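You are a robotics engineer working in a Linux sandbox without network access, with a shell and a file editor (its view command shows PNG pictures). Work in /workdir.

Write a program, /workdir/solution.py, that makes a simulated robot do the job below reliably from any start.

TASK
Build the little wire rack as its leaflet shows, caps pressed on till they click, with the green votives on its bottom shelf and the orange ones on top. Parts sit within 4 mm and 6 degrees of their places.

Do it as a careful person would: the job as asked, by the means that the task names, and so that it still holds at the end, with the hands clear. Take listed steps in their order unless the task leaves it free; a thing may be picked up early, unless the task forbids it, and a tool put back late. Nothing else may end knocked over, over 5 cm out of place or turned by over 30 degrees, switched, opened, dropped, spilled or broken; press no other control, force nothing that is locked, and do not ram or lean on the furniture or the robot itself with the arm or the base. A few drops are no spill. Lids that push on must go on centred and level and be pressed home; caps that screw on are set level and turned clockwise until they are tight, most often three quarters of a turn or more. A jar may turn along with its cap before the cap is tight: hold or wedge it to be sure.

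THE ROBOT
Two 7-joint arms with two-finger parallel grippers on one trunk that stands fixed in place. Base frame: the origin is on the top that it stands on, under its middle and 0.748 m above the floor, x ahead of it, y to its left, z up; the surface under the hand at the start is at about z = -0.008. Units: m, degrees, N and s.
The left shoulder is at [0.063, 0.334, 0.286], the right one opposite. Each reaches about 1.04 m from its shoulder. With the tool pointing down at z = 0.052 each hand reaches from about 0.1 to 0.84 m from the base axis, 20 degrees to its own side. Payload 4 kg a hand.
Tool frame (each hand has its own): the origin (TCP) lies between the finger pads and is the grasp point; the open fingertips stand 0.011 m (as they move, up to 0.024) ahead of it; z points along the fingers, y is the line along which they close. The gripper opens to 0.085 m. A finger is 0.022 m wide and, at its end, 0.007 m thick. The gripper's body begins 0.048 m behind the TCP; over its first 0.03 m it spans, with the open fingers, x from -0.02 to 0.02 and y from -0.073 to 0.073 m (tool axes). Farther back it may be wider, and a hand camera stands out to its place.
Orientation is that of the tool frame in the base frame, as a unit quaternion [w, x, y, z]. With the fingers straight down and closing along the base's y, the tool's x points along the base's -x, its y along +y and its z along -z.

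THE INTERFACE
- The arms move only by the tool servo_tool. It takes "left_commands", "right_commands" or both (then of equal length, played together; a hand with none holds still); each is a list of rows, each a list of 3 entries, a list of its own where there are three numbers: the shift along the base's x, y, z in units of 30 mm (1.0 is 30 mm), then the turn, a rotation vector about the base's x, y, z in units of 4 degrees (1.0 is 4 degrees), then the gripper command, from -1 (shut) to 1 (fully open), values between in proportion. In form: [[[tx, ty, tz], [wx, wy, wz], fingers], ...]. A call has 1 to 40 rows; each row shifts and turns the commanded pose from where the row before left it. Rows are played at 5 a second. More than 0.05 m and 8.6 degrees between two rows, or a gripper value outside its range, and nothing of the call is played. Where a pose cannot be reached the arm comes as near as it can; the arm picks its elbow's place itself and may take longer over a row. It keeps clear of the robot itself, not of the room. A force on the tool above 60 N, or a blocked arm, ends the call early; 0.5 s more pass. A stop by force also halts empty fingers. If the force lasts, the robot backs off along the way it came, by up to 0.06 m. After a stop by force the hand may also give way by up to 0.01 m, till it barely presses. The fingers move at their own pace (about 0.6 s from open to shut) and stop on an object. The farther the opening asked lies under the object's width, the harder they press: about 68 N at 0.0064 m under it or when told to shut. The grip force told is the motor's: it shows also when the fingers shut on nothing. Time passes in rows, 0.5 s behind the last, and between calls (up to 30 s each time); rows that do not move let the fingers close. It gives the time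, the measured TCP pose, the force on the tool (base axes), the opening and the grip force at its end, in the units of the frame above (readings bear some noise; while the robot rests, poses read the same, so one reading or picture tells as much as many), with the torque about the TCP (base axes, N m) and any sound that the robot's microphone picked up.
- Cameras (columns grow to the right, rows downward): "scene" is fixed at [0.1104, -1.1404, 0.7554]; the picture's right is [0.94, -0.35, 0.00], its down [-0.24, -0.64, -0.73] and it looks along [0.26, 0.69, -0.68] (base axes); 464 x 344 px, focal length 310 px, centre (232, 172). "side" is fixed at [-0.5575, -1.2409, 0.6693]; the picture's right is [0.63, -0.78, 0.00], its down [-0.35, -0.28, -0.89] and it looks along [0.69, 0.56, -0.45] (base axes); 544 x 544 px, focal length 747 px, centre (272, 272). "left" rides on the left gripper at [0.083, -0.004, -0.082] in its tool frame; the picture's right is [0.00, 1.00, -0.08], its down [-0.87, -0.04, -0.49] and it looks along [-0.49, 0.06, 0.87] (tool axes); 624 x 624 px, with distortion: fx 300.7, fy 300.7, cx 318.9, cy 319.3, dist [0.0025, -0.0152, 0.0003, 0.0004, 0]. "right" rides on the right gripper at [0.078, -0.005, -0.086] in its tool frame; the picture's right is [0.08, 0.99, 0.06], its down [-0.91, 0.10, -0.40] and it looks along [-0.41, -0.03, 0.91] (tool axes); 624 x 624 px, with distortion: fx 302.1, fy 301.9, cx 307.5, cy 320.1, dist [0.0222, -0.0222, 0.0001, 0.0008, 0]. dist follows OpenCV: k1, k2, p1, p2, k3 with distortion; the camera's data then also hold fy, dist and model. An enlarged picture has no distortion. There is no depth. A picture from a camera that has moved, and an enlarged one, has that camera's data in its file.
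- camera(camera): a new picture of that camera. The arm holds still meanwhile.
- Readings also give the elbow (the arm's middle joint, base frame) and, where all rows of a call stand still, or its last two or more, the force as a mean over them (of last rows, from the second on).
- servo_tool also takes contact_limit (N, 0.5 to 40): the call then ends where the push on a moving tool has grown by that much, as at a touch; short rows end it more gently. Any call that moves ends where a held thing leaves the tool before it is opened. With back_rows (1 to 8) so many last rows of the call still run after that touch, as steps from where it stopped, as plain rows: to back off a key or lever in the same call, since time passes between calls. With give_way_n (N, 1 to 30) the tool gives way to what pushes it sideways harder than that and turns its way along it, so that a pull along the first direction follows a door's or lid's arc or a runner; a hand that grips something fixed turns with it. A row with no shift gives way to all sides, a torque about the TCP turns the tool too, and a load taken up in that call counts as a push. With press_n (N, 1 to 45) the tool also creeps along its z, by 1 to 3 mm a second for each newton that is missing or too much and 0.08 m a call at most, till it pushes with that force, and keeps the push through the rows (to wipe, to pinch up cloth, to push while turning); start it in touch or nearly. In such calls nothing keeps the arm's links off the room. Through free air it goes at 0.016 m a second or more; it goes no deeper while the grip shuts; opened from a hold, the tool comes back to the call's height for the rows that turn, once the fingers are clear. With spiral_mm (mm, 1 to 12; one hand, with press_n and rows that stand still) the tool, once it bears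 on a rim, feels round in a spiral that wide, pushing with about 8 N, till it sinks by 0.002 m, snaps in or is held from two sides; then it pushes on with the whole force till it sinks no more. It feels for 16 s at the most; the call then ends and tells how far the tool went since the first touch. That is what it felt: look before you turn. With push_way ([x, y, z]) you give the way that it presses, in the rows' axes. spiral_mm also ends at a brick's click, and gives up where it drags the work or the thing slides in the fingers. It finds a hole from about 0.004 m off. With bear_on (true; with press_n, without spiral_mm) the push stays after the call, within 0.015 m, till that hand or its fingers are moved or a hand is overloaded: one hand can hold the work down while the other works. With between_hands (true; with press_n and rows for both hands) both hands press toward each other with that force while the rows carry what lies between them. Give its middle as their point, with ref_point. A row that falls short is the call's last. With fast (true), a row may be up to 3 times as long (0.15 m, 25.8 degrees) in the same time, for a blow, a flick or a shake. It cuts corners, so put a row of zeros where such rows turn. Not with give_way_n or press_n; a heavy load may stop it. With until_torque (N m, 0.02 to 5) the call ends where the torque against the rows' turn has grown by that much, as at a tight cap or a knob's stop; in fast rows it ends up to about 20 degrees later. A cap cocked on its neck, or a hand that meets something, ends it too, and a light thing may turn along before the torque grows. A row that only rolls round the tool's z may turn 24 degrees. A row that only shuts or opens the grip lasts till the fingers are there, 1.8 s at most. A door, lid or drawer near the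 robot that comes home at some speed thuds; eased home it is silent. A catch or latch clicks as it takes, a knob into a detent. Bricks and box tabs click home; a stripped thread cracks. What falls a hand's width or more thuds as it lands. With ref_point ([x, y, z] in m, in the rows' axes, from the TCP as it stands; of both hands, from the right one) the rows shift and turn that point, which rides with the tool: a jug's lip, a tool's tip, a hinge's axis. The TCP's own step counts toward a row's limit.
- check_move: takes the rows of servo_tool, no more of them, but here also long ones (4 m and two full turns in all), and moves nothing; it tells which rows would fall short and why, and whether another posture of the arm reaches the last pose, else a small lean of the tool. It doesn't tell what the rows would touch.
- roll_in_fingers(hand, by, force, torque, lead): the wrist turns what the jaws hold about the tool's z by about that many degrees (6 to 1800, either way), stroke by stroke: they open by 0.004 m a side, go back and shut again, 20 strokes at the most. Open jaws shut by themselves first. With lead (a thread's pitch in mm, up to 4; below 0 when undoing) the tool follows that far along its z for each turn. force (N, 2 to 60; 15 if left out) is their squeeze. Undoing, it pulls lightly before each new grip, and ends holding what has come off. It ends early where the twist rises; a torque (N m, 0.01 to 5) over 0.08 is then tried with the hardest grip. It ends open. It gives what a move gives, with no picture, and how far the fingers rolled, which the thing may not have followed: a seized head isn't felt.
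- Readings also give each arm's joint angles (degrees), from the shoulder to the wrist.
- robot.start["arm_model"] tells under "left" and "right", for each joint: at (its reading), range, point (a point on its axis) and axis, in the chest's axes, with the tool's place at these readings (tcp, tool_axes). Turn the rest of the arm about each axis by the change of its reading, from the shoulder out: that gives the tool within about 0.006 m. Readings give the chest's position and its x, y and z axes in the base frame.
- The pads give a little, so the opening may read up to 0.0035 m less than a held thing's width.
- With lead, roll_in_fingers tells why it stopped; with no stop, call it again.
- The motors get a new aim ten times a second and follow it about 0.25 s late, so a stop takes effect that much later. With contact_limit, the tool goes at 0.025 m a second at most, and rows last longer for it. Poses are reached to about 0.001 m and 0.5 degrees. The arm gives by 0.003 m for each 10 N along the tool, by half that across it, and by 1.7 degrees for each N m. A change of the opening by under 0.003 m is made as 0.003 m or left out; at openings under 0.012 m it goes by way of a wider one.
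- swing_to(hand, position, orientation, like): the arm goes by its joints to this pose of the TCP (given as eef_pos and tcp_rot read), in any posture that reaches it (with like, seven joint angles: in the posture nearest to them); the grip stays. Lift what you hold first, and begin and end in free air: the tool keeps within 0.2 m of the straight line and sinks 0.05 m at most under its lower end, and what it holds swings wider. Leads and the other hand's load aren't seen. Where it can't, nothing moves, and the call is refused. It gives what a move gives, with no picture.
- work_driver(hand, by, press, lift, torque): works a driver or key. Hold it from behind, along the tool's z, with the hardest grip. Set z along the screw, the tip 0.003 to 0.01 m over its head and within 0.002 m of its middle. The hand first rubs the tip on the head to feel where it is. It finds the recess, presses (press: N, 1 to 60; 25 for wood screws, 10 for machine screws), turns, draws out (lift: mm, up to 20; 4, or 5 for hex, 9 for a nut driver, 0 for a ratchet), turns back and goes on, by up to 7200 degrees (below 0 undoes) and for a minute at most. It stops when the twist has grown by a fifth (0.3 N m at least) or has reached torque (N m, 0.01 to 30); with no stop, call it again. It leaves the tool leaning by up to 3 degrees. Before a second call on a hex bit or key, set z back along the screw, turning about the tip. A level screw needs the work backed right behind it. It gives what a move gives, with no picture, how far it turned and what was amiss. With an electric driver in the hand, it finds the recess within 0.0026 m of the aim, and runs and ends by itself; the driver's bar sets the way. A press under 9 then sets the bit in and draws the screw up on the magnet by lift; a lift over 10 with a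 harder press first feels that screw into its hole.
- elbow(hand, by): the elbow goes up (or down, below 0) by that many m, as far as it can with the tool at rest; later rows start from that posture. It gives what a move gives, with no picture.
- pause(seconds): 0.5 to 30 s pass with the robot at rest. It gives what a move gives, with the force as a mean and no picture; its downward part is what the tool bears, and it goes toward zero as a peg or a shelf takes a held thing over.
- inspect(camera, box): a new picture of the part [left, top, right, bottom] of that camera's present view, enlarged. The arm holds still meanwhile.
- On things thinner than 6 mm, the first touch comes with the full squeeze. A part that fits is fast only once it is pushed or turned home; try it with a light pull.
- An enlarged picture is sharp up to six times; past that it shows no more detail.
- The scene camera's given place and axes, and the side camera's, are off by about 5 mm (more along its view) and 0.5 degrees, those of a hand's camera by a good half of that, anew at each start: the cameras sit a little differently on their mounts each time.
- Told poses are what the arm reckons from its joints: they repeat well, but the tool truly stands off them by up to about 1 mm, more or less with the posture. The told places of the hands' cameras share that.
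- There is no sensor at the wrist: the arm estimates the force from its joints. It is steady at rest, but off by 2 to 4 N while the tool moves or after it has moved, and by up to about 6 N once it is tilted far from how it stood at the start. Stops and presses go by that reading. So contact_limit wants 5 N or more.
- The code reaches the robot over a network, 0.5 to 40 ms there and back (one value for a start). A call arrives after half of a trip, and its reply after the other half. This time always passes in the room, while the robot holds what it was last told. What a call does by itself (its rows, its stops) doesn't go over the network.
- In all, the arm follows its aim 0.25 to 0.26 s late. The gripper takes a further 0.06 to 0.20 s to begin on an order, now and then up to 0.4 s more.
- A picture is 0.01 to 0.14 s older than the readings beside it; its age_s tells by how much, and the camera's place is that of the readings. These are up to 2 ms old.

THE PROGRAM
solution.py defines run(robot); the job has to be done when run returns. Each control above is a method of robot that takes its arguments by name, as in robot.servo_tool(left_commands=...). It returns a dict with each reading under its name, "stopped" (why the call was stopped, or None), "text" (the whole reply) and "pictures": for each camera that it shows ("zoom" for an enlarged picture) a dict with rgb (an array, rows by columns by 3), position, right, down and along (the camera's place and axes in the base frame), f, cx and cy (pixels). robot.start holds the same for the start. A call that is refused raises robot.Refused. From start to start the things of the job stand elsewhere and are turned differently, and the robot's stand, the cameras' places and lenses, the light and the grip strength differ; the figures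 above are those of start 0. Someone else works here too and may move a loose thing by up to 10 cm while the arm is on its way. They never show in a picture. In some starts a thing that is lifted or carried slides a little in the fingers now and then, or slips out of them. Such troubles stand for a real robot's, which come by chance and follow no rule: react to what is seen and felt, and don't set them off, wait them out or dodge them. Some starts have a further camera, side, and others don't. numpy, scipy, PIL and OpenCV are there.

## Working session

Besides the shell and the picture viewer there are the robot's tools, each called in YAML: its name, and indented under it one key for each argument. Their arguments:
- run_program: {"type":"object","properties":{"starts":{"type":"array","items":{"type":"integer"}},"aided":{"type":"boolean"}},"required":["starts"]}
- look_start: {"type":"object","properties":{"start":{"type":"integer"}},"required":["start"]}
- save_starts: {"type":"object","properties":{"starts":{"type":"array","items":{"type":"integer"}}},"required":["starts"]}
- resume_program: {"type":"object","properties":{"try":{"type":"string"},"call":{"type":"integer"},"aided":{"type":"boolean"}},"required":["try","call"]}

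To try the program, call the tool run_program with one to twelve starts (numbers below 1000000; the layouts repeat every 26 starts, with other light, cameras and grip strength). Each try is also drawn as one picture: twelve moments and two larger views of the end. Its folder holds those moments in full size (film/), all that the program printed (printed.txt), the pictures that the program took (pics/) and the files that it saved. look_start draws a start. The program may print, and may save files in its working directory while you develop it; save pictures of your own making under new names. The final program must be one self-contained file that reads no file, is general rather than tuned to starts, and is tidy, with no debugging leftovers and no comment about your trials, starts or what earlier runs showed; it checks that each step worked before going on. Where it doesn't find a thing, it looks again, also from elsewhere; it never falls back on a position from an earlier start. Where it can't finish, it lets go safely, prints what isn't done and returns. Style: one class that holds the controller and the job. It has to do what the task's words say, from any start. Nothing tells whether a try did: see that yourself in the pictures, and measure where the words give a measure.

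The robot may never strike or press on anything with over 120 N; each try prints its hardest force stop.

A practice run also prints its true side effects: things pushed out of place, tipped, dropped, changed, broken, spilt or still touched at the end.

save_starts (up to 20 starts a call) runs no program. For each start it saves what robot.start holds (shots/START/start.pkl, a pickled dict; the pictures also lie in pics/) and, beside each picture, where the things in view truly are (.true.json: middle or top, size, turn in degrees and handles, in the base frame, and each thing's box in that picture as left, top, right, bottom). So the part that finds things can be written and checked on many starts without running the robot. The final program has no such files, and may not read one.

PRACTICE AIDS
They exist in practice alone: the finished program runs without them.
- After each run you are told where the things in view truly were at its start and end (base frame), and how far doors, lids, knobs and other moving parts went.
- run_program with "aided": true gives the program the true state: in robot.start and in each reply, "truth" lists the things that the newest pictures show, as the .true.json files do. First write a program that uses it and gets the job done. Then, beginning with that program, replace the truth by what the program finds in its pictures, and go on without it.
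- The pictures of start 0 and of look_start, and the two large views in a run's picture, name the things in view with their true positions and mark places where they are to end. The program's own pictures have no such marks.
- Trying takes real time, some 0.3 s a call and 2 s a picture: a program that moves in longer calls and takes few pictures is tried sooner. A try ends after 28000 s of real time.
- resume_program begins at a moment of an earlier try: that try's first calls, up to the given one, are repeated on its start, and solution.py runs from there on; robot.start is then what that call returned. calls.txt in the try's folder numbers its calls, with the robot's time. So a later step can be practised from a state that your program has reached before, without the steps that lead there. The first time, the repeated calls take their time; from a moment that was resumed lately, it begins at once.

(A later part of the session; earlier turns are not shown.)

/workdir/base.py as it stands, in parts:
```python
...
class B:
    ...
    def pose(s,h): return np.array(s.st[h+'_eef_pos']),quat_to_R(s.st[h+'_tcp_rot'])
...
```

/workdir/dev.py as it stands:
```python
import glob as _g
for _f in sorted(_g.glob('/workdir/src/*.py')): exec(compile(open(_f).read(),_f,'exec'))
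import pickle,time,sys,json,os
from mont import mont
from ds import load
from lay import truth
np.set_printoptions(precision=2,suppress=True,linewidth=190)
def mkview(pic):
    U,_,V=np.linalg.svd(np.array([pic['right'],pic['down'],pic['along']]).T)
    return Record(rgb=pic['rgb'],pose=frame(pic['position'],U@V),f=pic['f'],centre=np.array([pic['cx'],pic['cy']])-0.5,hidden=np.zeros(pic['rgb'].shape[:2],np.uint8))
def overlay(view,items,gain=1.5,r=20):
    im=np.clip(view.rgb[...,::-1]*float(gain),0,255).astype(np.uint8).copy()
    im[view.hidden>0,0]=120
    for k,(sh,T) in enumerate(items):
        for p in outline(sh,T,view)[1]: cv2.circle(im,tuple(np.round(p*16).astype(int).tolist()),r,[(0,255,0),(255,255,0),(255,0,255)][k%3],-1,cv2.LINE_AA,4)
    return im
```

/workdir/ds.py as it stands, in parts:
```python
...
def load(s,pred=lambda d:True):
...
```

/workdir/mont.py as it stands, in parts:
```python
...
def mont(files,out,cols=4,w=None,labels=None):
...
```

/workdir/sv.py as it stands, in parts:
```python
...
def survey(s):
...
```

```bash
cd /workdir && cat src/e_find.py; cat sv.py s1.py
```

```text
# ---------------------------------------------------------------- finding parts on the table
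# An area is (x from, y from, x to, y to). Maps of it have x along their columns and y along their rows.

GRAIN = 0.8 * MM


def laid_flat(view, area, height, grain=GRAIN):
    """What the view shows of a level plane: its place in the area's map, its colours and where they hold."""
    eye = view.pose[:3, 3]
    rows, columns = view.hidden.shape
    corners = (np.array([(0, 0), (columns, 0), (0, rows), (columns, rows)]) - view.centre) / view.f
    rays = np.c_[corners, np.ones(4)] @ view.pose[:3, :3].T
    spread = eye[:2] + (eye[2] - height) * np.clip(rays[:, :2] / np.maximum(-rays[:, 2:], 0.05), -1.3, 1.3)
    low, high = ((np.clip([spread.min(0), spread.max(0)], area[:2], area[2:]) - area[:2]) / grain).astype(int)
    if min(high - low) < 8:
        return None
    origin = np.append(area[:2] + low * grain, height)
    lens = np.array([[view.f, 0, view.centre[0]], [0, view.f, view.centre[1]], [0, 0, 1]])
    warp = lens @ view.pose[:3, :3].T @ np.c_[grain * X, grain * Y, origin - eye]
    rgb, seen = (cv2.warpPerspective(image, warp, tuple(high - low), flags=cv2.WARP_INVERSE_MAP | way)
                 for image, way in ((view.rgb, cv2.INTER_LINEAR), (1 - view.hidden, cv2.INTER_NEAREST)))
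    return np.s_[low[1]:high[1], low[0]:high[0]], rgb, cv2.erode(seen, np.ones((7, 7), np.uint8))


def map_size(area, grain=GRAIN):
    return int((area[3] - area[1]) / grain) + 1, int((area[2] - area[0]) / grain) + 1


def level_edges(views, area, height):
    """The mean edge field of the views on a level plane: only edges at that height add up."""
    total, count = np.zeros((*map_size(area), 2), np.float32), np.full(map_size(area), 0.5, np.float32)
    for window, rgb, seen in filter(None, (laid_flat(view, area, height) for view in views)):
        for top in range(0, len(rgb), 256):
            band = np.s_[top:top + 256]
            total[window][band] += edge_field(tone_of(rgb[band]), 0.05) * seen[band, :, None]
        count[window] += seen
    total /= count[..., None]
    return total


def ring_map(field, radii):
    span = int(max(radii) / GRAIN) + 2
    v, u = np.mgrid[-span:span + 1, -span:span + 1]
    band = sum(np.maximum(1 - abs(np.hypot(u, v) - radius / GRAIN), 0) for radius in radii)
    return sum(cv2.filter2D(plane, -1, band * wave(2 * np.arctan2(v, u)) / band.sum())
               for plane, wave in zip(cv2.split(field), (np.cos, np.sin)))


def peaks(score, count, spacing):
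    """The pixels of the highest scores, at least the spacing apart."""
    score, found = score.copy(), []
    for _ in range(count):
        _, top, _, spot = cv2.minMaxLoc(score)
        if top > 0.06:
            found.append(np.array(spot, float))
            cv2.circle(score, spot, int(spacing), 0, -1)
    return found


def shelf_guesses(score, kind):
    """Pixels and headings at which all four corners of a shelf lie on rings."""
    yaws = np.arange(0, 2 * np.pi, 0.4 * DEG)
    corners = np.array([mark.offset[0] + 1j * mark.offset[1] for mark in kind.marks]) / GRAIN * np.exp(1j * yaws)[:, None]
    widened, found = cv2.dilate(score, np.ones((3, 3), np.uint8)), []
    for (u, v), first in itertools.product(peaks(score, 30, 12), (0, 1)):
        spots = u + 1j * v + corners - corners[:, first:first + 1]
        total = np.sqrt(np.maximum(sample(widened, np.dstack([spots.real, spots.imag])), 0)).sum(1)
        middle = spots[total.argmax()].mean()
        found.append((total.max(), np.array([middle.real, middle.imag]), yaws[total.argmax()]))
    return [guess[1:] for guess in sorted(found, key=lambda guess: -guess[0])[:20]]


def rail_guesses(field, count):
    """Pixels and headings of straight bars that stand alone and end after a rail's length."""
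    small = cv2.split(cv2.resize(field, None, fx=1 / 3, fy=1 / 3, interpolation=cv2.INTER_AREA))
    v, u = np.mgrid[-36:37, -36:37] * 3 * GRAIN / MM
    best, heading = np.zeros_like(small[0]), np.zeros_like(small[0])
    for yaw in np.arange(0, np.pi, 2.5 * DEG):
        along, across = abs(u * np.cos(yaw) + v * np.sin(yaw)), abs(v * np.cos(yaw) - u * np.sin(yaw))
        line = np.clip(2 - across / 2, 0, 1)
        bar, ends, sides = line * (along < 58), line * (abs(along - 75) < 9), (abs(across - 9) < 4) * (along < 58)
        score = cv2.filter2D(-np.cos(2 * yaw).astype(np.float32) * small[0] - np.sin(2 * yaw).astype(np.float32) * small[1], -1,
                             bar / bar.sum() - 0.5 * ends / ends.sum() - 0.7 * sides / sides.sum())
        heading[score > best] = yaw
        best = np.maximum(best, score)
    return [(3 * spot + 1, heading[int(spot[1]), int(spot[0])] + turn)
            for spot in peaks(best, count // 2, 7) for turn in (0, np.pi)]


def ring_colour(view, pose, height, radius, side=0):
    """The colour along a level ring on the part: all round, or on its near (1) or far (-1) side."""
    eye = apply(inverse(pose), view.pose[:3, 3]) * side
    angles = np.arctan2(eye[1], eye[0]) + np.linspace(-1, 1, 25) * (0.5 if side else 3)
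    ring = apply(pose, [radius * bearing(angle) + height * Z for angle in angles])
    return np.median(sample(view.rgb, project(view, ring)[None])[0], axis=0) + 4.0


def looks_black(view, cap, pose):
    height, radius = cap.rings
    return ring_colour(view, pose, height, 0.75 * radius).sum() < 0.85 * ring_colour(view, pose, height, 2.5 * radius).sum()


def redness(view, votive, pose):
    """How much redder than green a votive's glass is, against its white wax: about 0.9 if orange, -0.2 if green."""
    height, outer, inner = votive.rings
    glass = (ring_colour(view, pose, height, (outer + inner) / 2) * ring_colour(view, pose, 0.7 * height, 0.97 * outer, 1)
             * ring_colour(view, pose, 0.9 * height, inner, -1)) / ring_colour(view, pose, 0.8 * height, 0.3 * inner) ** 3
    return np.log(glass[0] / glass[1])


def examine(views, kind, pose):
    """Check a guess in the views that show it best; gives the part, with how well it matches."""
    sightings, turn = [], 2 * DEG * (kind.name == "rail")
    for mark in kind.waiting:
        middle = apply(pose, mark.offset + mark.shape.at.mean(0))
        showing = [view for view in views if in_sight(view, project(view, [middle]), 15)[0]]
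        showing = sorted(showing, key=lambda view: apart(view.pose[:3, 3], middle))[:4]
        sightings.append([seen for view in showing if (kind.name != "cap" or looks_black(view, kind, pose))
                          and (seen := sight(view, mark, pose, 10 * MM if turn else 3 * MM, (0, 0, turn)))])
    clear = [seen for group in sightings for seen in group if seen.match > 0.3]
    if turn and clear:
        pose = frame(pose[:3, 3], max(clear, key=lambda seen: seen.match).pose[:3, :3])
    if clear:
        pose = settle(pose, clear, [5 * MM, 5 * MM, 0.5 * MM, 0, 0, 2 * DEG], noise=0.5 * MM)
    fill = [0.15] * (min(len(views), 2) if len(sightings) == 1 else 1)
    matches = [sorted([seen.match * agrees(seen, pose, 3 * MM) for seen in group] + fill)[-len(fill):] for group in sightings]
    part = Record(kind=kind, pose=pose, sightings=sightings, match=np.mean(matches))
    if kind.name == "votive":
        part.redness = np.median([redness(view, kind, pose) for view in showing] or 0)
    return part


def spot(views, kind, area, table, known, tries=30):
    """The parts of a kind that stand in the area, other than the known ones; the best matches come first."""
    height, *radii = kind.rings
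    field = level_edges(views, area, table + kind.rests + height)
    if not radii:
        guesses = rail_guesses(field, tries)
    elif len(kind.marks) > 1:
        guesses = shelf_guesses(ring_map(field, radii), kind)
    else:
        guesses = [(pixel, 0) for pixel in peaks(ring_map(field, radii), tries, radii[0] / GRAIN)]

    def vacant(pose, others):
        return clearance(apply(pose, [0.5 * height * Z]), [block for part in others for block in blocks_of(part)]) > 5 * MM

    checked, found = [], []
    for pixel, yaw in guesses:
        pose = upright(np.append(area[:2] + pixel * GRAIN, table + kind.rests), yaw)
        if vacant(pose, known) and (not radii or all(apart(pose[:3, 3], part.pose[:3, 3]) > 5 * MM for part in checked)):
            checked.append(examine(views, kind, pose))
    for part in sorted(checked, key=lambda part: -part.match):
        found += [part] if vacant(part.pose, known + found) else []
    return found


def gauge(views, area, table):
    """The kit's scale and the table's height, from collars that show in more than one view."""
    shelf = make_kit(1.0)["shelf"]
    collar, sightings, height = Record(shape=shelf.marks[0].shape, offset=np.zeros(3)), [], table + COLLAR * MM
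    for view in views:
        around = view.pose[[0, 1, 0, 1], 3] + (-0.4, -0.4, 0.4, 0.4)
        for pixel in peaks(ring_map(level_edges([view], around, height), (10 * MM, 5.45 * MM)), 6, 12):
            seen = sight(view, collar, frame(np.append(around[:2] + pixel * GRAIN, height)), 2 * MM)
            seen = seen and sight(view, collar, seen.pose, MM)
            if seen and seen.match > 0.5:
                sightings.append(seen)
    votes = []
    for a, b in itertools.combinations(sightings, 2):
        base, gap = b.eye - a.eye, (a.point - a.eye) - (b.point - b.eye)
        if np.linalg.norm(base) > 0.08:
            scale = base @ gap / (gap @ gap)
            if abs(scale - 1) < 0.2 and np.linalg.norm(base - scale * gap) < 4 * MM:
                votes.append((scale, a.eye[2] + scale * (a.point[2] - a.eye[2] - COLLAR * MM)))
    return np.median(votes, axis=0) if len(votes) >= 3 else None


def regauge(shelves):
    """The factor by which the scale is off, and the table's height, from the corners of whole shelves."""
    factors, heights = [], []
    for shelf in shelves:
        corners = []
        for mark, group in zip(shelf.kind.marks, shelf.sightings):
            group = [seen for seen in group if seen.match > 0.4 and agrees(seen, shelf.pose, 4 * MM)]
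            if len(group) > 1:
                pose = settle(shelf.pose, group, [5 * MM] * 3 + [0] * 3, noise=0.3 * MM)
                corners.append((apply(pose, mark.offset), mark.offset))
                heights.append(pose[2, 3])
        factors += [apart(a, b) / apart(p, q) for (a, p), (b, q) in itertools.combinations(corners, 2)
                    if apart(p, q) > 0.15]
    return (np.median(factors), np.median(heights)) if factors else None
from dev import *
def survey(s):
    D=load(s,lambda d:d['tag'][0] in('finger','survey'));fix={};V=[]
    for h in('left','right'):
        F=[d for d in D if d['tag'][0]=='finger' and d['hand']==h][:2];W=[mkview(d['pic']) for d in F]
        told=inverse(frame(*F[0]['tcp']))@W[0].pose
        for w in W: w.pose=told
        T=find_tool(W);fix[h]=(told,inverse(T)@told)
    for n in sorted({d['tag'][1] for d in D if d['tag'][0]=='survey'}):
        tiles=[]
        for d in D:
            if d['tag']==('survey',n):
                v=mkview(d['pic']);told,mt=fix[d['hand']];tiles.append(make_view(v.rgb,v.pose@inverse(told),mt,v.f,v.centre,.085))
        V.append(stitched(tiles))
    return V,fix
AREA=np.array([-.12,-.95,.85,.6])
ims=[]
def show(V,p,n=3,half=.09):
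    c=p.pose[:3,3]+.02*Z
    for v in sorted([v for v in V if in_sight(v,project(v,c[None])).all()],key=lambda v:apart(v.pose[:3,3],c))[:n]:
        u=project(v,c);k=160/(half*v.f/np.linalg.norm(c-v.pose[:3,3]));M=np.c_[k*np.eye(2),190-k*u]
        w=Record(rgb=cv2.warpAffine(v.rgb,M,(380,380)),hidden=cv2.warpAffine(v.hidden,M,(380,380)),pose=v.pose,f=v.f*k,centre=v.centre*k+M[:,2]);ims.append(overlay(w,[(p.kind.whole,p.pose)],r=8))
def tell(p): print(p.kind.name,p.pose[:3,3]/MM,round(yaw_of(p.pose)/DEG,1),round(p.match,2),[[(round(g.match,2),round(float(np.linalg.norm(miss(g,apply(p.pose,g.offset))))/MM,1),round(float(np.linalg.norm(apply(p.pose,g.offset)-g.eye)/np.linalg.norm(g.point-g.eye)),3)) for g in G] for G in p.sightings])
from sv import *
cv2.setNumThreads(1);os.makedirs('found',exist_ok=True)
for s in map(int,sys.argv[1:]):
    V,fix=survey(s);t=time.time();T=truth(s)
    sc,tz=gauge(V,AREA,-.005);kit=make_kit(sc)
    S=spot(V,kit['shelf'],AREA,tz,[]);f,tz2=regauge(S[:2]);kit=make_kit(sc*f)
    out=f'{s} s {sc:.3f} {sc*f:.4f} z {tz/MM:.1f} {tz2/MM:.1f} '+str([int(t['foot_top_z'][0]*1000) for t in T if 'foot' in t['name']]);known=[]
    for (name,n),key in zip(COUNTS.items(),['small','footed','long','short','votive','cap','rail']):
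        P=spot(V,kit[name],AREA,tz2,known);known+=P[:n]
        e=[min([apart(p.pose[:3,3],np.array(t_['centre'])) for p in P[:n]]+[1])/MM for t_ in T if key in t_['name']]
        out+=f' |{name[:2]} '+','.join('%d'%(100*p.match) for p in P[n-1:n])+'/'+','.join('%d'%(100*p.match) for p in P[n:n+1])+' e%.1f'%max(e+[0])
    print(out,np.sort([p.redness for p in known if p.kind.name=='votive'])[1:3],'%.0fs'%(time.time()-t),flush=True)
    pickle.dump(dict(scale=sc*f,table=tz2,parts=[(p.kind.name,p.pose) for p in known],fix=fix),open(f'found/{s}.pkl','wb'))
    g=2*MM;A=np.full((len(V),*map_size(AREA,g),3),np.nan,np.float16)
    for a,v in zip(A,V):
        w,rgb,seen=laid_flat(v,AREA,tz2+.008,g);a[w][seen>0]=rgb[seen>0]
    import warnings;warnings.simplefilter('ignore')
    cv2.imwrite(f'found/{s}.png',np.nan_to_num(np.nanmedian(A.astype(np.float32),0))[...,::-1].astype(np.uint8))
```

```bash
cd /workdir && cat t0.py t1.py like.py; cat e4.py; cat dev.py ds.py
```

```text
import sys,time
sys.path.insert(0,'/workdir')
from scipy.spatial.transform import Rotation as Rot
exec(open('/workdir/like.py').read())
np.set_printoptions(precision=2,suppress=True,linewidth=200)
LOG=open('log.txt','w',buffering=1)
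def log(*a): print(*a,file=LOG)
def down(yaw,tilt=0): return rot(yaw*Z)@rot(tilt*Y)@np.diag([1.,-1,-1])
def p6(T): return np.r_[T[:3,3]/MM,rotvec(T[:3,:3])/DEG]
class C:
    def __init__(s,robot):
        s.r=robot;s.st=dict(robot.start);s.open={'left':.085,'right':.085};s.told={};s.mount={};s.lens={};s.tool={};s.n=0
        s.upd()
        for h in s.open:
            c=robot.start['pictures'][h];s.lens[h]=c;s.told[h]=s.mount[h]=inverse(s.tool[h])@s.campose(c)
    def upd(s):
        for h in s.open:
            q=s.st[h+'_tcp_rot'];s.tool[h]=frame(s.st[h+'_eef_pos'],Rot.from_quat([*q[1:],q[0]]).as_matrix())
    def campose(s,c):
        U,_,V=np.linalg.svd(np.array([c['right'],c['down'],c['along']]).T);return frame(c['position'],U@V)
    def call(s,name,h,**k):
        r=getattr(s.r,name)(**k);s.st.update(r);s.upd()
        extra={k:v for k,v in r.items() if not k.startswith(('left','right','chest','text','pictures','truth','clock')) and v}
        log(name,r['clock'],np.array(r[h+'_eef_pos'])/MM,'F',r[h+'_ft_force'],'T',r[h+'_torque'],'w',r[h+'_gripper_width'],r[h+'_finger_force'],extra)
        s.last=r;return r
    def cal(s,h):
        V=[s.zoom(h,apply(s.tool[h],[.003,sg*.045,-.005]),.03) for sg in (1,-1)]
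        for v in V: v.pose=s.told[h]
        T,m=find_tool(V);s.mount[h]=inverse(T)@s.told[h];log('cal',h,m,p6(T))
    def zoom(s,h,P,half):
        c=s.lens[h];d=apply(inverse(s.tool[h]@s.mount[h]),P);u,v=np.array([c['cx'],c['cy']])+c['f']*d[:2]/d[2];r=int(np.clip(half*c['f']/d[2],52,312))
        if d[2]<.02 or min(u,v)<10 or max(u,v)>614: return
        u=int(np.clip(u,r,624-r));v=int(np.clip(v,r,624-r))
        p=s.r.inspect(camera=h,box=[u-r,v-r,u+r,v+r])['pictures']['zoom'];s.tool[h]=s.campose(p)@inverse(s.told[h])
        return Record(rgb=p['rgb'],pose=s.tool[h]@s.mount[h],f=p['f'],centre=np.array([p['cx'],p['cy']])-.5,hidden=np.zeros((624,624),np.uint8))
    def swing(s,h,T):
        q=Rot.from_matrix(T[:3,:3]).as_quat()
        s.call('swing_to',h,hand=h,position=T[:3,3].tolist(),orientation=[q[3],*q[:3]],like=like(h,T[:3,3],T[:3,:3]));s.call('pause',h,seconds=.5)
    def move(s,h,T=None,w=None,step=.03,rest=2,**k):
        A=s.tool[h];T=A if T is None else T
        if w is not None: s.open[h]=w
        g=s.open[h]/.0425-1;d=T[:3,3]-A[:3,3];rv=rotvec(T[:3,:3]@A[:3,:3].T)/DEG
        n=int(max(1,np.ceil(np.linalg.norm(d)/step),np.ceil(np.linalg.norm(rv)/5)))
        rows=[[(d/n/.03).tolist(),(rv/n/4).tolist(),g]]*n+[[[0,0,0],[0,0,0],g]]*rest
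        return s.call('servo_tool',h,**{h+'_commands':rows},**k)
    def measure(s,h,kind,pose,reach,slack,basis=None,tag='',marks=None):
        S=[]
        for m in (marks or kind.marks):
            P=pose@frame(m.offset);v=s.zoom(h,apply(P,m.shape.at.mean(0)),.03+reach)
            g=v and sight(v,m.shape,P,reach)
            if not g: continue
            g.offset=m.offset
            im=np.clip(v.rgb[...,::-1]*1.5,0,255).astype(np.uint8).copy()
            for p in outline(m.shape,g.pose,v)[1]: cv2.circle(im,tuple(np.round(p*16).astype(int).tolist()),16,(0,255,0),-1,cv2.LINE_AA,4)
            s.n+=1;cv2.imwrite(f'o{s.n:03d}_{tag}_{g.match:.2f}.jpg',im)
            if g.match>.3: S.append(g)
        T=settle(pose,S,slack,basis)
        log('  measure',tag,s.n,np.array([g.match for g in S]),'d',p6(inverse(pose)@T),'miss',np.array([np.linalg.norm(miss(g,apply(T,g.offset)))/MM for g in S]),'depth',np.array([(apply(T,g.offset)-g.point)@unit(g.point-g.eye)/MM for g in S]))
        return T
def run(robot):
    c=C(robot);h='right';s=1.029;k=s*MM;kit=make_kit(s);tz=-.0075
    c.cal(h)
    c.swing('left',frame([.3,.5,.42],down(np.pi)))
    flat=[5*MM,5*MM,3*MM,.1*DEG,.1*DEG,3*DEG];stand=[5*MM,5*MM,.5*MM,.1*DEG,.1*DEG,0]
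    def over(T,z=.40):
        d=T[:2,3]-(.06,-.33);d*=min(1,.56/np.linalg.norm(d));return frame([*(d+(.06,-.33)),z],T[:3,:3])
    def fly(T):
        c.move(h,over(c.tool[h]));c.swing(h,over(T));c.move(h,T)
    az=lambda p:np.arctan2(p[1]+.33,p[0]-.06)
    def insert(T,d,lim=6,**kw):
        c.move(h,shifted(T,(d+.012)*Z));c.move(h,shifted(T,(d+.004)*Z));log('err',(c.tool[h][:3,3]-T[:3,3])/MM)
        r=c.move(h,shifted(T,-.003*Z),step=.0012,contact_limit=lim);log('left to go',(c.tool[h][:3,3]-T[:3,3])/MM)
    base=upright([.325,-.4,tz],-85*DEG)
    fly(frame([.325,-.4,.2],down(2)))
    base=c.measure(h,kit['footed shelf'],base,.006,flat,tag='base');tz=base[2,3];log('table',tz)
    def small(name,xy,z0,tip,w,goal,d,lim=6,close=0):
        P=upright([*xy,tz+z0*k]);R=down(az(xy)+2.2)
        G=lambda P:frame(apply(P,[0,0,tip*k+.024]),R)
        c.move(h,w=w+.02);fly(shifted(G(P),.07*Z));P=c.measure(h,kit[name],P,.008,stand,tag=name[-4:])
        c.move(h,shifted(G(P),.04*Z),w=w);c.move(h,G(P),step=.004,contact_limit=8)
        c.move(h,w=close);hold=inverse(c.tool[h])@P
        c.move(h,shifted(c.tool[h],.03*Z),step=.005)
        hs=[3*MM,.5*MM,1*MM,.5*DEG,3*DEG,0]
        goal=upright(goal,az(goal)-az(xy));fly(shifted(goal@inverse(hold),.06*Z))
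        hold=inverse(c.tool[h])@c.measure(h,kit[name],c.tool[h]@hold,.004,hs,c.tool[h],tag='held')
        insert(goal@inverse(hold),d,lim)
        if name=='cap':
            r=c.move(h,shifted(c.tool[h],-.02*Z),step=.001,contact_limit=40);log(r['text'][-300:])
        c.move(h,w=w+.006);c.move(h,shifted(c.tool[h],.05*Z))
        return c.measure(h,kit[name],goal,.008,[3*MM,3*MM,.5*MM,2*DEG,2*DEG,0] if name!='cap' else [.3*MM,.3*MM,5*MM,0,0,0],tag='placed')
    def shelf(S,e,flip,z,turn):
        end=np.array([e*105,0,0])*k
        G=lambda S:frame(apply(S,end)+.025*Z,down(yaw_of(S)+flip*np.pi/2))
        fly(shifted(G(S),.15*Z));S=c.measure(h,kit['shelf'],S,.006,flat,tag='shelf')
        c.move(h,shifted(G(S),.025*Z),w=.018);c.move(h,G(S),step=.002,contact_limit=8);c.r.camera(camera=h)
        c.move(h,w=0);hold=inverse(c.tool[h])@S;c.move(h,shifted(c.tool[h],.06*Z),step=.005);c.r.camera(camera=h)
        hs=[3*MM,1*MM,2*MM,5*DEG,3*DEG,1*DEG]
        c.measure(h,kit['shelf'],c.tool[h]@hold,.012,hs,c.tool[h],tag='heldshelf');c.call('pause',h,seconds=10)
        hold=inverse(c.tool[h])@c.measure(h,kit['shelf'],c.tool[h]@hold,.012,hs,c.tool[h],tag='heldshelf')
        goal=base@upright([0,0,z*k],turn)
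        fly(shifted(goal@inverse(hold),.07*Z));c.r.camera(camera=h)
        hold=inverse(c.tool[h])@c.measure(h,kit['shelf'],c.tool[h]@hold,.012,hs,c.tool[h],tag='heldshelf')
        insert(goal@inverse(hold),.03)
        c.move(h,w=.02);c.move(h,shifted(c.tool[h],.12*Z));c.r.camera(camera=h)
        return c.measure(h,kit['shelf'],goal,.008,[3*MM]*3+[3*DEG]*3,tag='placedshelf')
    z=FOOT+COLLAR
    for xy,cn in zip([(.447,-.518),(.493,-.422),(.454,-.39),(.516,-.52)],CORNERS): small('long post',xy,14.5,LONG-PIN+3,.018,apply(base,np.array([*cn,z])*k),.016)
    small('green votive',(.481,-.231),0,25,.06,apply(base,np.array([36,0,z])*k),.002,close=.042)
    z+=LONG-PIN
    S=shelf(upright([.121,-.68,tz],-176*DEG),-1,1,z,np.pi);z+=COLLAR
    for xy,cn in zip([(.492,-.5),(.495,-.382),(.462,-.347),(.458,-.559)],CORNERS): small('short post',xy,14.5,SHORT-PIN+3,.018,apply(S,np.array([*cn,COLLAR])*k),.016)
    z+=SHORT-PIN
    S=shelf(upright([.275,-.14,tz],-95*DEG),-1,1,z,0)
    for xy,cn in zip([(.3496,-.715),(.639,-.683)],CORNERS): small('cap',xy,0,8,.034,apply(S,np.array([*cn,COLLAR])*k),.016)
    for xy,side in zip([(.542,-.696),(.501,-.695)],(1,-1)):
        P=upright([*xy,tz+4*k],np.pi/2);G=lambda P:frame(apply(P,[0,0,23*k+.024]),down(yaw_of(P)+np.pi))
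        fly(shifted(G(P),.07*Z));P=c.measure(h,kit['rail'],P,.005,[5*MM,5*MM,.5*MM,.1*DEG,.1*DEG,3*DEG],tag='rail')
        c.move(h,shifted(G(P),.035*Z),w=.018);c.move(h,G(P),step=.004,contact_limit=8)
        c.move(h,w=0);hold=inverse(c.tool[h])@P;c.move(h,shifted(c.tool[h],.03*Z),step=.005)
        goal=S@upright(np.array([0,62.8*side,COLLAR-10])*k);fly(shifted(goal@inverse(hold),.05*Z))
        hold=inverse(c.tool[h])@c.measure(h,kit['rail'],c.tool[h]@hold,.004,[3*MM,.5*MM,1*MM,.2*DEG,1*DEG,1*DEG],c.tool[h],tag='heldrail')
        S=c.measure(h,kit['shelf'],S,.004,[3*MM,3*MM,.5*MM,.1*DEG,.1*DEG,1*DEG],tag='sock');c.r.camera(camera=h)
        goal=S@upright(np.array([0,62.8*side,COLLAR-10])*k)
        insert(goal@inverse(hold),.011);c.move(h,w=.02);c.move(h,shifted(c.tool[h],.05*Z))
        c.measure(h,kit['rail'],goal,.008,[1*MM,1*MM,5*MM,2*DEG,2*DEG,1*DEG],tag='placedrail')
    c.move(h,over(c.tool[h]))
def like(h,p,R):
    sg=1 if h=='right' else -1
    W=np.array(p)-0.3095*R[:,2]-np.array([0.06,-0.33*sg,0.2857])
    a=np.arctan2(W[1],W[0]);r=np.hypot(*W[:2]);D=np.linalg.norm(W)
    e=np.arccos(np.clip((D*D-0.4208**2-0.3143**2)/(2*0.4208*0.3143),-1,1))
    s=np.arctan2(r,W[2])-np.arctan2(0.3143*np.sin(e),0.4208+0.3143*np.cos(e))
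    M=(Rot.from_euler('ZY',[a,s+e]).as_matrix()).T@R@np.diag([-1,-1,1.])
    w=Rot.from_matrix(M).as_euler('ZYZ')
    return [float(x) for x in np.degrees([sg*a,s,0,e,-sg*w[0],w[1],-sg*w[2]])]
def run(robot):
    import os,json
    b=B(robot); out=[]; log=open('log.txt','w'); t0=time.time()
    print(os.getcwd(),os.path.exists('/workdir/base.py'),os.cpu_count(),time.ctime(),file=log)
    T=robot.start['truth']
    def sw(h,p,R):
        try:
            L=like(h,p,R)
            r=b.call('swing_to',hand=h,position=list(map(float,p)),orientation=R_to_quat(R),like=L)
            print('swing',h,np.round(p,3),r['clock'],r[h+'_eef_pos'],np.round(L),r[h+'_joint angles'],r['stopped'],file=log)
            b.call('pause',seconds=0.7); return True
        except robot.Refused as e: print('refused',h,p,e,file=log)
    def snap(h,tag,box):
        r=b.call('inspect',camera=h,box=box);p=dict(r['pictures']['zoom']);p.pop('rgb')
        out.append(dict(tag=tag,hand=h,pic=p,tcp=b.pose(h),q=b.st[h+'_joint angles'],w=b.st[h+'_gripper_width']))
    mount={}
    for h in ('left','right'):
        c=robot.start['pictures'][h];p,R=b.pose(h)
        mount[h]=(R.T@(c['position']-p),R.T@np.array([c['right'],c['down'],c['along']]).T,c)
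    def zoom(h,tag,P,half):
        p,R=b.pose(h);t,M,c=mount[h];d=M.T@(R.T@(P-p)-t);u=c['cx']+c['f']*d[0]/d[2];v=c['cy']+c['f']*d[1]/d[2];r=max(52,int(half*c['f']/d[2]))
        if min(u,v)<10 or max(u,v)>614: return
        u=int(np.clip(u,r,624-r));v=int(np.clip(v,r,624-r))
        snap(h,tag,[u-r,v-r,u+r,v+r])
    def polar(h,a,r,z,lean=0):
        return np.array([0.06+r*np.cos(np.radians(a)),(0.33 if h=='left' else -0.33)+r*np.sin(np.radians(a)),z]),down(a+180,lean)
    for h in ('left','right'):
        p,R=b.pose(h);B0=np.array([0.06,0.33 if h=='left' else -0.33]);d=p[:2]-B0;d*=min(1,0.5/np.linalg.norm(d))
        b.move(h,[*(B0+d),0.42])
    sw('left',*polar('left',10,0.33,0.40))
    n=0
    for h,plan in (('right',[(-10,0),(-55,0),(-50,1),(-24,1),(2,1),(28,1),(32,0)]),('left',[(-2,0),(-8,1),(-35,1),(-40,0)])):
        for k,(a,ring) in enumerate(plan):
            sw(h,*(polar(h,a,0.51,0.34,5) if ring else polar(h,a,0.31,0.34)))
            for y0 in (0,200):
                for x0 in (0,200,400): snap(h,('survey',n),[x0,y0,x0+224,y0+224])
            snap(h,('wide',n),[0,0,624,624]);n+=1
            if k in (0,len(plan)-1):
                p,R=b.pose(h)
                for sg in (1,-1): zoom(h,('finger',k,sg),p+R@[0.003,sg*0.045,-0.005],0.03)
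        sw(h,*polar(h,-20 if h=='right' else 20,0.3,0.40))
    for h in ('left','right'):
        B0=np.array([0.06,0.33 if h=='left' else -0.33])
        S=[t for t in T if t['name']=='small wire shelf']
        t=min(S,key=lambda t:abs(np.linalg.norm(t['centre'][:2]-B0)-0.42));d=t['centre'][:2]-B0;r=np.linalg.norm(d);a=np.degrees(np.arctan2(d[1],d[0]))
        if not 0.26<r<0.56: continue
        s=t['size'][0]/0.23;y=np.radians(t['yaw']);u=np.array([np.cos(y),np.sin(y),0]);v=np.array([-np.sin(y),np.cos(y),0]);c=np.array([*t['centre'][:2],t['foot_top_z'][1]])
        sw(h,[*c[:2],0.40],down(a+180))
        for k,(z,da) in enumerate([(0.32,0),(0.19,-110),(0.19,110),(0.19,0)]):
            if not sw(h,[*c[:2],z],down(a+180+da)): continue
            for m,(i,j) in enumerate([(1,1),(1,-1),(-1,1),(-1,-1)]):
                P=c+s*(i*0.105*u+j*0.056*v);zoom(h,('cal',k,m,tuple(P),s),P,0.03)
        b.move(h,[*c[:2],c[2]+0.035],w=0.0,extra=3)
        print('before',b.st[h+'_eef_pos'],b.st[h+'_ft_force'],file=log)
        r=b.move(h,[*c[:2],c[2]+0.015],step=0.001,contact_limit=6)
        print('touch',h,c,r[h+'_eef_pos'],r[h+'_ft_force'],r['stopped'],file=log)
        out.append(dict(tag=('touch',),hand=h,tcp=b.pose(h),f=r[h+'_ft_force']))
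        b.move(h,[*c[:2],0.40])
        sw(h,*polar(h,-20 if h=='right' else 20,0.3,0.40))
    print('real',time.time()-t0,time.ctime(),file=log)
    pickle.dump(out,open('data.pkl','wb'))
import glob as _g
for _f in sorted(_g.glob('/workdir/src/*.py')): exec(compile(open(_f).read(),_f,'exec'))
import pickle,time,sys,json,os
from mont import mont
from ds import load
from lay import truth
np.set_printoptions(precision=2,suppress=True,linewidth=190)
def mkview(pic):
    U,_,V=np.linalg.svd(np.array([pic['right'],pic['down'],pic['along']]).T)
    return Record(rgb=pic['rgb'],pose=frame(pic['position'],U@V),f=pic['f'],centre=np.array([pic['cx'],pic['cy']])-0.5,hidden=np.zeros(pic['rgb'].shape[:2],np.uint8))
def overlay(view,items,gain=1.5,r=20):
    im=np.clip(view.rgb[...,::-1]*float(gain),0,255).astype(np.uint8).copy()
    im[view.hidden>0,0]=120
    for k,(sh,T) in enumerate(items):
        for p in outline(sh,T,view)[1]: cv2.circle(im,tuple(np.round(p*16).astype(int).tolist()),r,[(0,255,0),(255,255,0),(255,0,255)][k%3],-1,cv2.LINE_AA,4)
    return im
import pickle,glob,cv2,numpy as np
def load(s,pred=lambda d:True):
    run=sorted(g for g in glob.glob(f'/workdir/runs/00[6-8]_start{s}'))[-1]
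    D=pickle.load(open(run+'/data.pkl','rb'));F=sorted(glob.glob(run+'/pics/*_zoom.png'))
    P=[d for d in D if 'pic' in d]
    assert len(P)==len(F),(len(P),len(F))
    for d,f in zip(P,F):
        if pred(d): d['pic']['rgb']=cv2.imread(f)[...,::-1].copy()
    return [d for d in D if pred(d)]
```

```bash
cd /workdir && cat lay.py mont.py s4.py lf1.py lf2.py; python -c "
import json
for s in (0,1):
    T=json.load(open(f'shots/{s}/pics/000_scene.true.json')) if False else None
"; ls shots/0 shots/0/pics; cat shots/0/pics/000_scene.true.json | head -c 1500
```

```text
import json,glob,pickle,numpy as np,collections
def truth(s):
    T={}
    for f in glob.glob(f'shots/{s}/pics/*.true.json'):
        j=json.load(open(f))
        for t in j['things']:
            T[(t['name'],tuple(t['centre']))]=t
    return sorted(T.values(),key=lambda t:t['name'])
if __name__=='__main__':
    allk=collections.defaultdict(list)
    for s in range(40):
        T=truth(s)
        d=pickle.load(open(f'shots/{s}/start.pkl','rb'))
        c=collections.Counter(t['name'] for t in T)
        for t in T: allk[t['name']].append(t)
        f=[t for t in T if t['name'].startswith('footed')]
        print(s,len(T),list(d['pictures']),d['left_eef_pos'],d['right_eef_pos'],[(t['centre'],t['size'],t['yaw'],t['foot_top_z']) for t in f])
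    for k,v in allk.items():
        c=np.array([t['centre'] for t in v]);z=np.array([t['size'] for t in v])
        print(k,len(v),c.min(0),c.max(0),z.min(0),z.max(0),set(t['tilt'] for t in v),set(sum([list(t) for t in v],[])))
import sys,cv2,numpy as np
def mont(files,out,cols=4,w=None,labels=None):
    ims=[cv2.imread(f) if isinstance(f,str) else f for f in files]
    if w: ims=[cv2.resize(i,(w,int(i.shape[0]*w/i.shape[1])),interpolation=cv2.INTER_AREA if w<i.shape[1] else cv2.INTER_CUBIC) for i in ims]
    H=max(i.shape[0] for i in ims);W=max(i.shape[1] for i in ims)
    rows=(len(ims)+cols-1)//cols
    M=np.zeros((rows*H,cols*W,3),np.uint8)
    for k,i in enumerate(ims):
        i=i.copy()
        l=labels[k] if labels else (files[k][-28:] if isinstance(files[k],str) else str(k))
        cv2.putText(i,l,(3,12),0,0.4,(0,255,255),1)
        M[k//cols*H:k//cols*H+i.shape[0],k%cols*W:k%cols*W+i.shape[1]]=i
    cv2.imwrite(out,M)
if __name__=='__main__':
    mont(sys.argv[4:],sys.argv[1],int(sys.argv[2]),int(sys.argv[3]) or None)
from sv import *
for s in map(int,sys.argv[2:]):
    F=pickle.load(open(f'found/{s}.pkl','rb'));im=cv2.imread(f'found/{s}.png');im=np.clip(im*(150/np.median(im.max(2))),0,255).astype(np.uint8)
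    px=lambda p:tuple(((np.array(p[:2])-AREA[:2])/.002).astype(int).tolist())
    for n,P in F['parts']:
        if n in('cap','votive'): cv2.circle(im,px(P[:3,3]),7 if n=='cap' else 12,(0,0,255) if n=='cap' else (0,255,0),1)
        if n[0]=='f': cv2.circle(im,px(P[:3,3]),4,(255,0,255),-1)
    for y in(.33,-.33): cv2.circle(im,px((.06,y)),24,(255,255,0),1)
    for B in F.get('boards',[]): cv2.polylines(im,[np.array([px(p) for p in B])],True,(255,0,0),2)
    ims.append(im.transpose(1,0,2)[::-1,::-1].copy())
mont(ims,sys.argv[1],3,640,sys.argv[2:])
from dev import *
import glob
def cam(f):
    j=json.load(open(f.replace('.png','.json')));return j
j=cam('runs/003_start0/pics/002_right.png');print({k:j[k] for k in j if k!='text'})
K=lambda j:np.array([[j['f'],0,j['cx']],[0,j['f'],j['cy']],[0,0,1]])
W,H=1170,840
src=np.float32([(131,166),(293,181),(305,319),(100,297)])*1.6
H0=cv2.getPerspectiveTransform(src,np.float32([(W,H),(0,H),(0,0),(W,0)]))
T=np.zeros((H,W,3),np.uint8)
for n in (3,4,5,6,7):
    f=f'runs/003_start0/pics/00{n}_zoom.png';k=cam(f);im=cv2.imread(f)
    Hh=H0@K(j)@np.linalg.inv(K(k));w=cv2.warpPerspective(im,Hh,(W,H),flags=cv2.INTER_CUBIC);m=cv2.warpPerspective(np.full(im.shape[:2],255,np.uint8),Hh,(W,H))==255
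    T[m]=w[m]
cv2.imwrite('v/leaf0.png',T)
from dev import *
T=cv2.imread('v/leaf0.png');H,W=T.shape[:2]
sift=cv2.SIFT_create(contrastThreshold=0.02)
def g(im):
    x=cv2.cvtColor(im,cv2.COLOR_BGR2GRAY).astype(np.float32);return np.clip(x*220/np.percentile(x,97),0,255).astype(np.uint8)
k0,d0=sift.detectAndCompute(g(T),None);bf=cv2.BFMatcher()
os.makedirs('v/leaf',exist_ok=True)
for s in range(26):
    D=load(s,lambda d:d['tag'][0]=='survey');L=[]
    for d in D:
        im=d['pic']['rgb'][...,::-1].copy();k,de=sift.detectAndCompute(g(im),None)
        if de is None or len(k)<20: continue
        m=[a for a,b in bf.knnMatch(de,d0,2) if a.distance<.75*b.distance]
        if len(m)<20: continue
        Hh,inl=cv2.findHomography(np.float32([k[a.queryIdx].pt for a in m]),np.float32([k0[a.trainIdx].pt for a in m]),cv2.RANSAC,4)
        if Hh is None or inl.sum()<25: continue
        S=np.diag([.6,.6,1])@Hh;sz=(int(W*.6),int(H*.6))
        L.append((inl.sum(),cv2.warpPerspective(im,S,sz),cv2.warpPerspective(np.full(im.shape[:2],255,np.uint8),S,sz)==255))
    O=np.zeros((int(H*.6),int(W*.6),3),np.uint8)
    for n,w,m in sorted(L,key=lambda l:l[0]): O[m]=w[m]
    O=np.clip(O*(220/max(1,np.percentile(O,97))),0,255).astype(np.uint8)
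    cv2.imwrite(f'v/leaf/{s:02d}.png',O);print(s,[int(l[0]) for l in L])
shots/0:
pics
start.pkl

shots/0/pics:
000_left.json
000_left.png
000_left.true.json
000_right.json
000_right.png
000_right.true.json
000_scene.json
000_scene.png
000_scene.true.json
000_side.json
000_side.png
000_side.true.json
{"time_s": 0.0, "things": [{"name": "footed wire shelf", "centre": [0.325, -0.4, 0.01], "size": [0.238, 0.138, 0.036], "yaw": -85.0, "tilt": 0, "foot_top_z": [-0.008, 0.028], "box": [186, 149, 248, 209]}, {"name": "long post", "centre": [0.447, -0.518, 0.069], "size": [0.016, 0.016, 0.124], "yaw": 174.0, "tilt": 0, "foot_top_z": [0.007, 0.131], "box": [260, 162, 267, 193]}, {"name": "long post", "centre": [0.493, -0.422, 0.069], "size": [0.016, 0.016, 0.124], "yaw": -81.0, "tilt": 0, "foot_top_z": [0.007, 0.131], "box": [261, 141, 267, 170]}, {"name": "long post", "centre": [0.454, -0.39, 0.069], "size": [0.016, 0.016, 0.124], "yaw": 118.0, "tilt": 0, "foot_top_z": [0.007, 0.131], "box": [247, 138, 253, 168]}, {"name": "long post", "centre": [0.516, -0.52, 0.069], "size": [0.016, 0.016, 0.124], "yaw": -43.0, "tilt": 0, "foot_top_z": [0.007, 0.131], "box": [279, 158, 287, 188]}, {"name": "small wire shelf", "centre": [0.275, -0.14, 0.0], "size": [0.236, 0.14, 0.014], "yaw": -95.0, "tilt": 0, "foot_top_z": [-0.008, 0.007], "box": [163, 119, 206, 161]}, {"name": "short post", "centre": [0.492, -0.5, 0.055], "size": [0.016, 0.016, 0.096], "yaw": 35.0, "tilt": 0, "foot_top_z": [0.007, 0.102], "box": [270, 162, 277, 184]}, {"name": "short post", "centre": [0.495, -0.382, 0.055], "size": [0.016, 0.016, 0.096], "yaw": 157.0, "tilt": 0, "foot_top_z": [0.007, 0.102], "box": [257, 141, 262, 164]}, {"name": "short post", "centre": [0.462, -0.347, 0.055], "size": [0.016, 0.016, 0.096], "y
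```

View /workdir/start0/pics/000_scene.png

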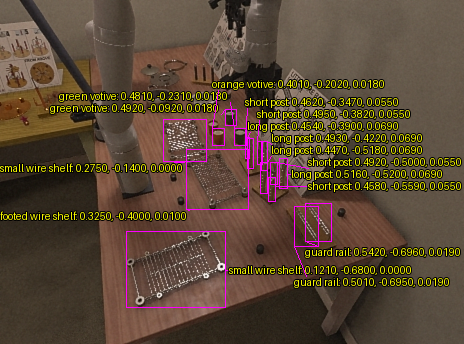

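View /workdir/found/0.png

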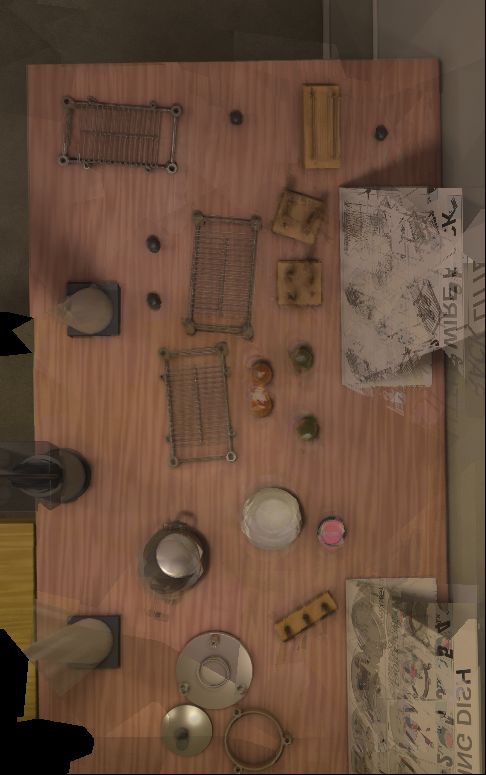

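View /workdir/v/leaf0.png

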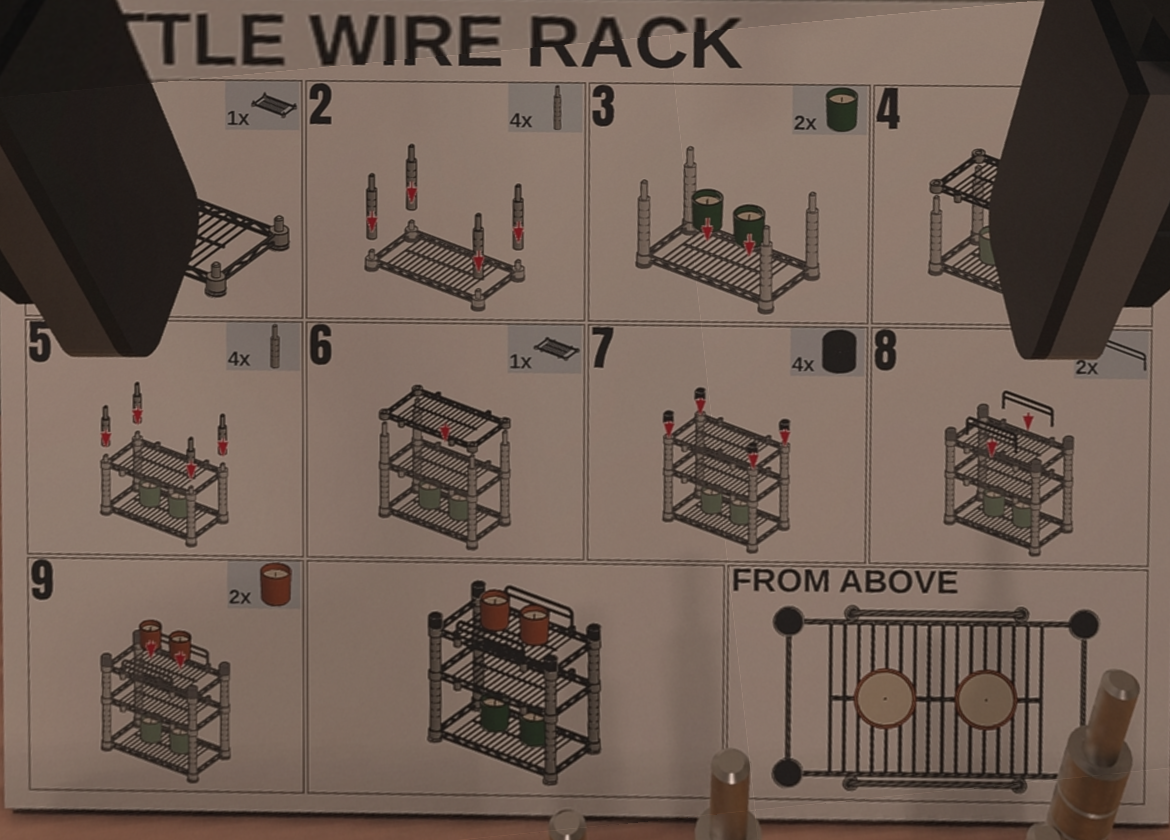

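```bash
cd /workdir && cat > q1.py <<'E'
from sv import *
V,fix=survey(int(sys.argv[1]))
mont([np.clip(v.rgb[...,::-1]*1.4,0,255).astype(np.uint8) for v in V],'v/q1.png',3,620)
for v in V: print(v.pose[:3,3],v.f,v.rgb.shape)
E
python q1.py 5; python s4.py v/q2.png 1 2 3 4 5 6 7 8 9 10 11 12
```

```text
[ 0.45 -0.39  0.42] 754.7 (1179, 1736, 3)
[ 0.29 -0.65  0.42] 754.7 (1179, 1736, 3)
[ 0.44 -0.77  0.43] 754.7 (1179, 1736, 3)
[ 0.6  -0.56  0.43] 754.7 (1179, 1736, 3)
[ 0.65 -0.3   0.43] 754.7 (1179, 1736, 3)
[ 0.58 -0.05  0.43] 754.7 (1179, 1736, 3)
[ 0.39 -0.11  0.42] 754.7 (1179, 1736, 3)
[0.45 0.31 0.43] 782.4 (1180, 1731, 3)
[0.64 0.25 0.43] 782.4 (1180, 1731, 3)
[ 0.53 -0.    0.43] 782.4 (1180, 1731, 3)
[0.36 0.08 0.43] 782.4 (1180, 1731, 3)
```

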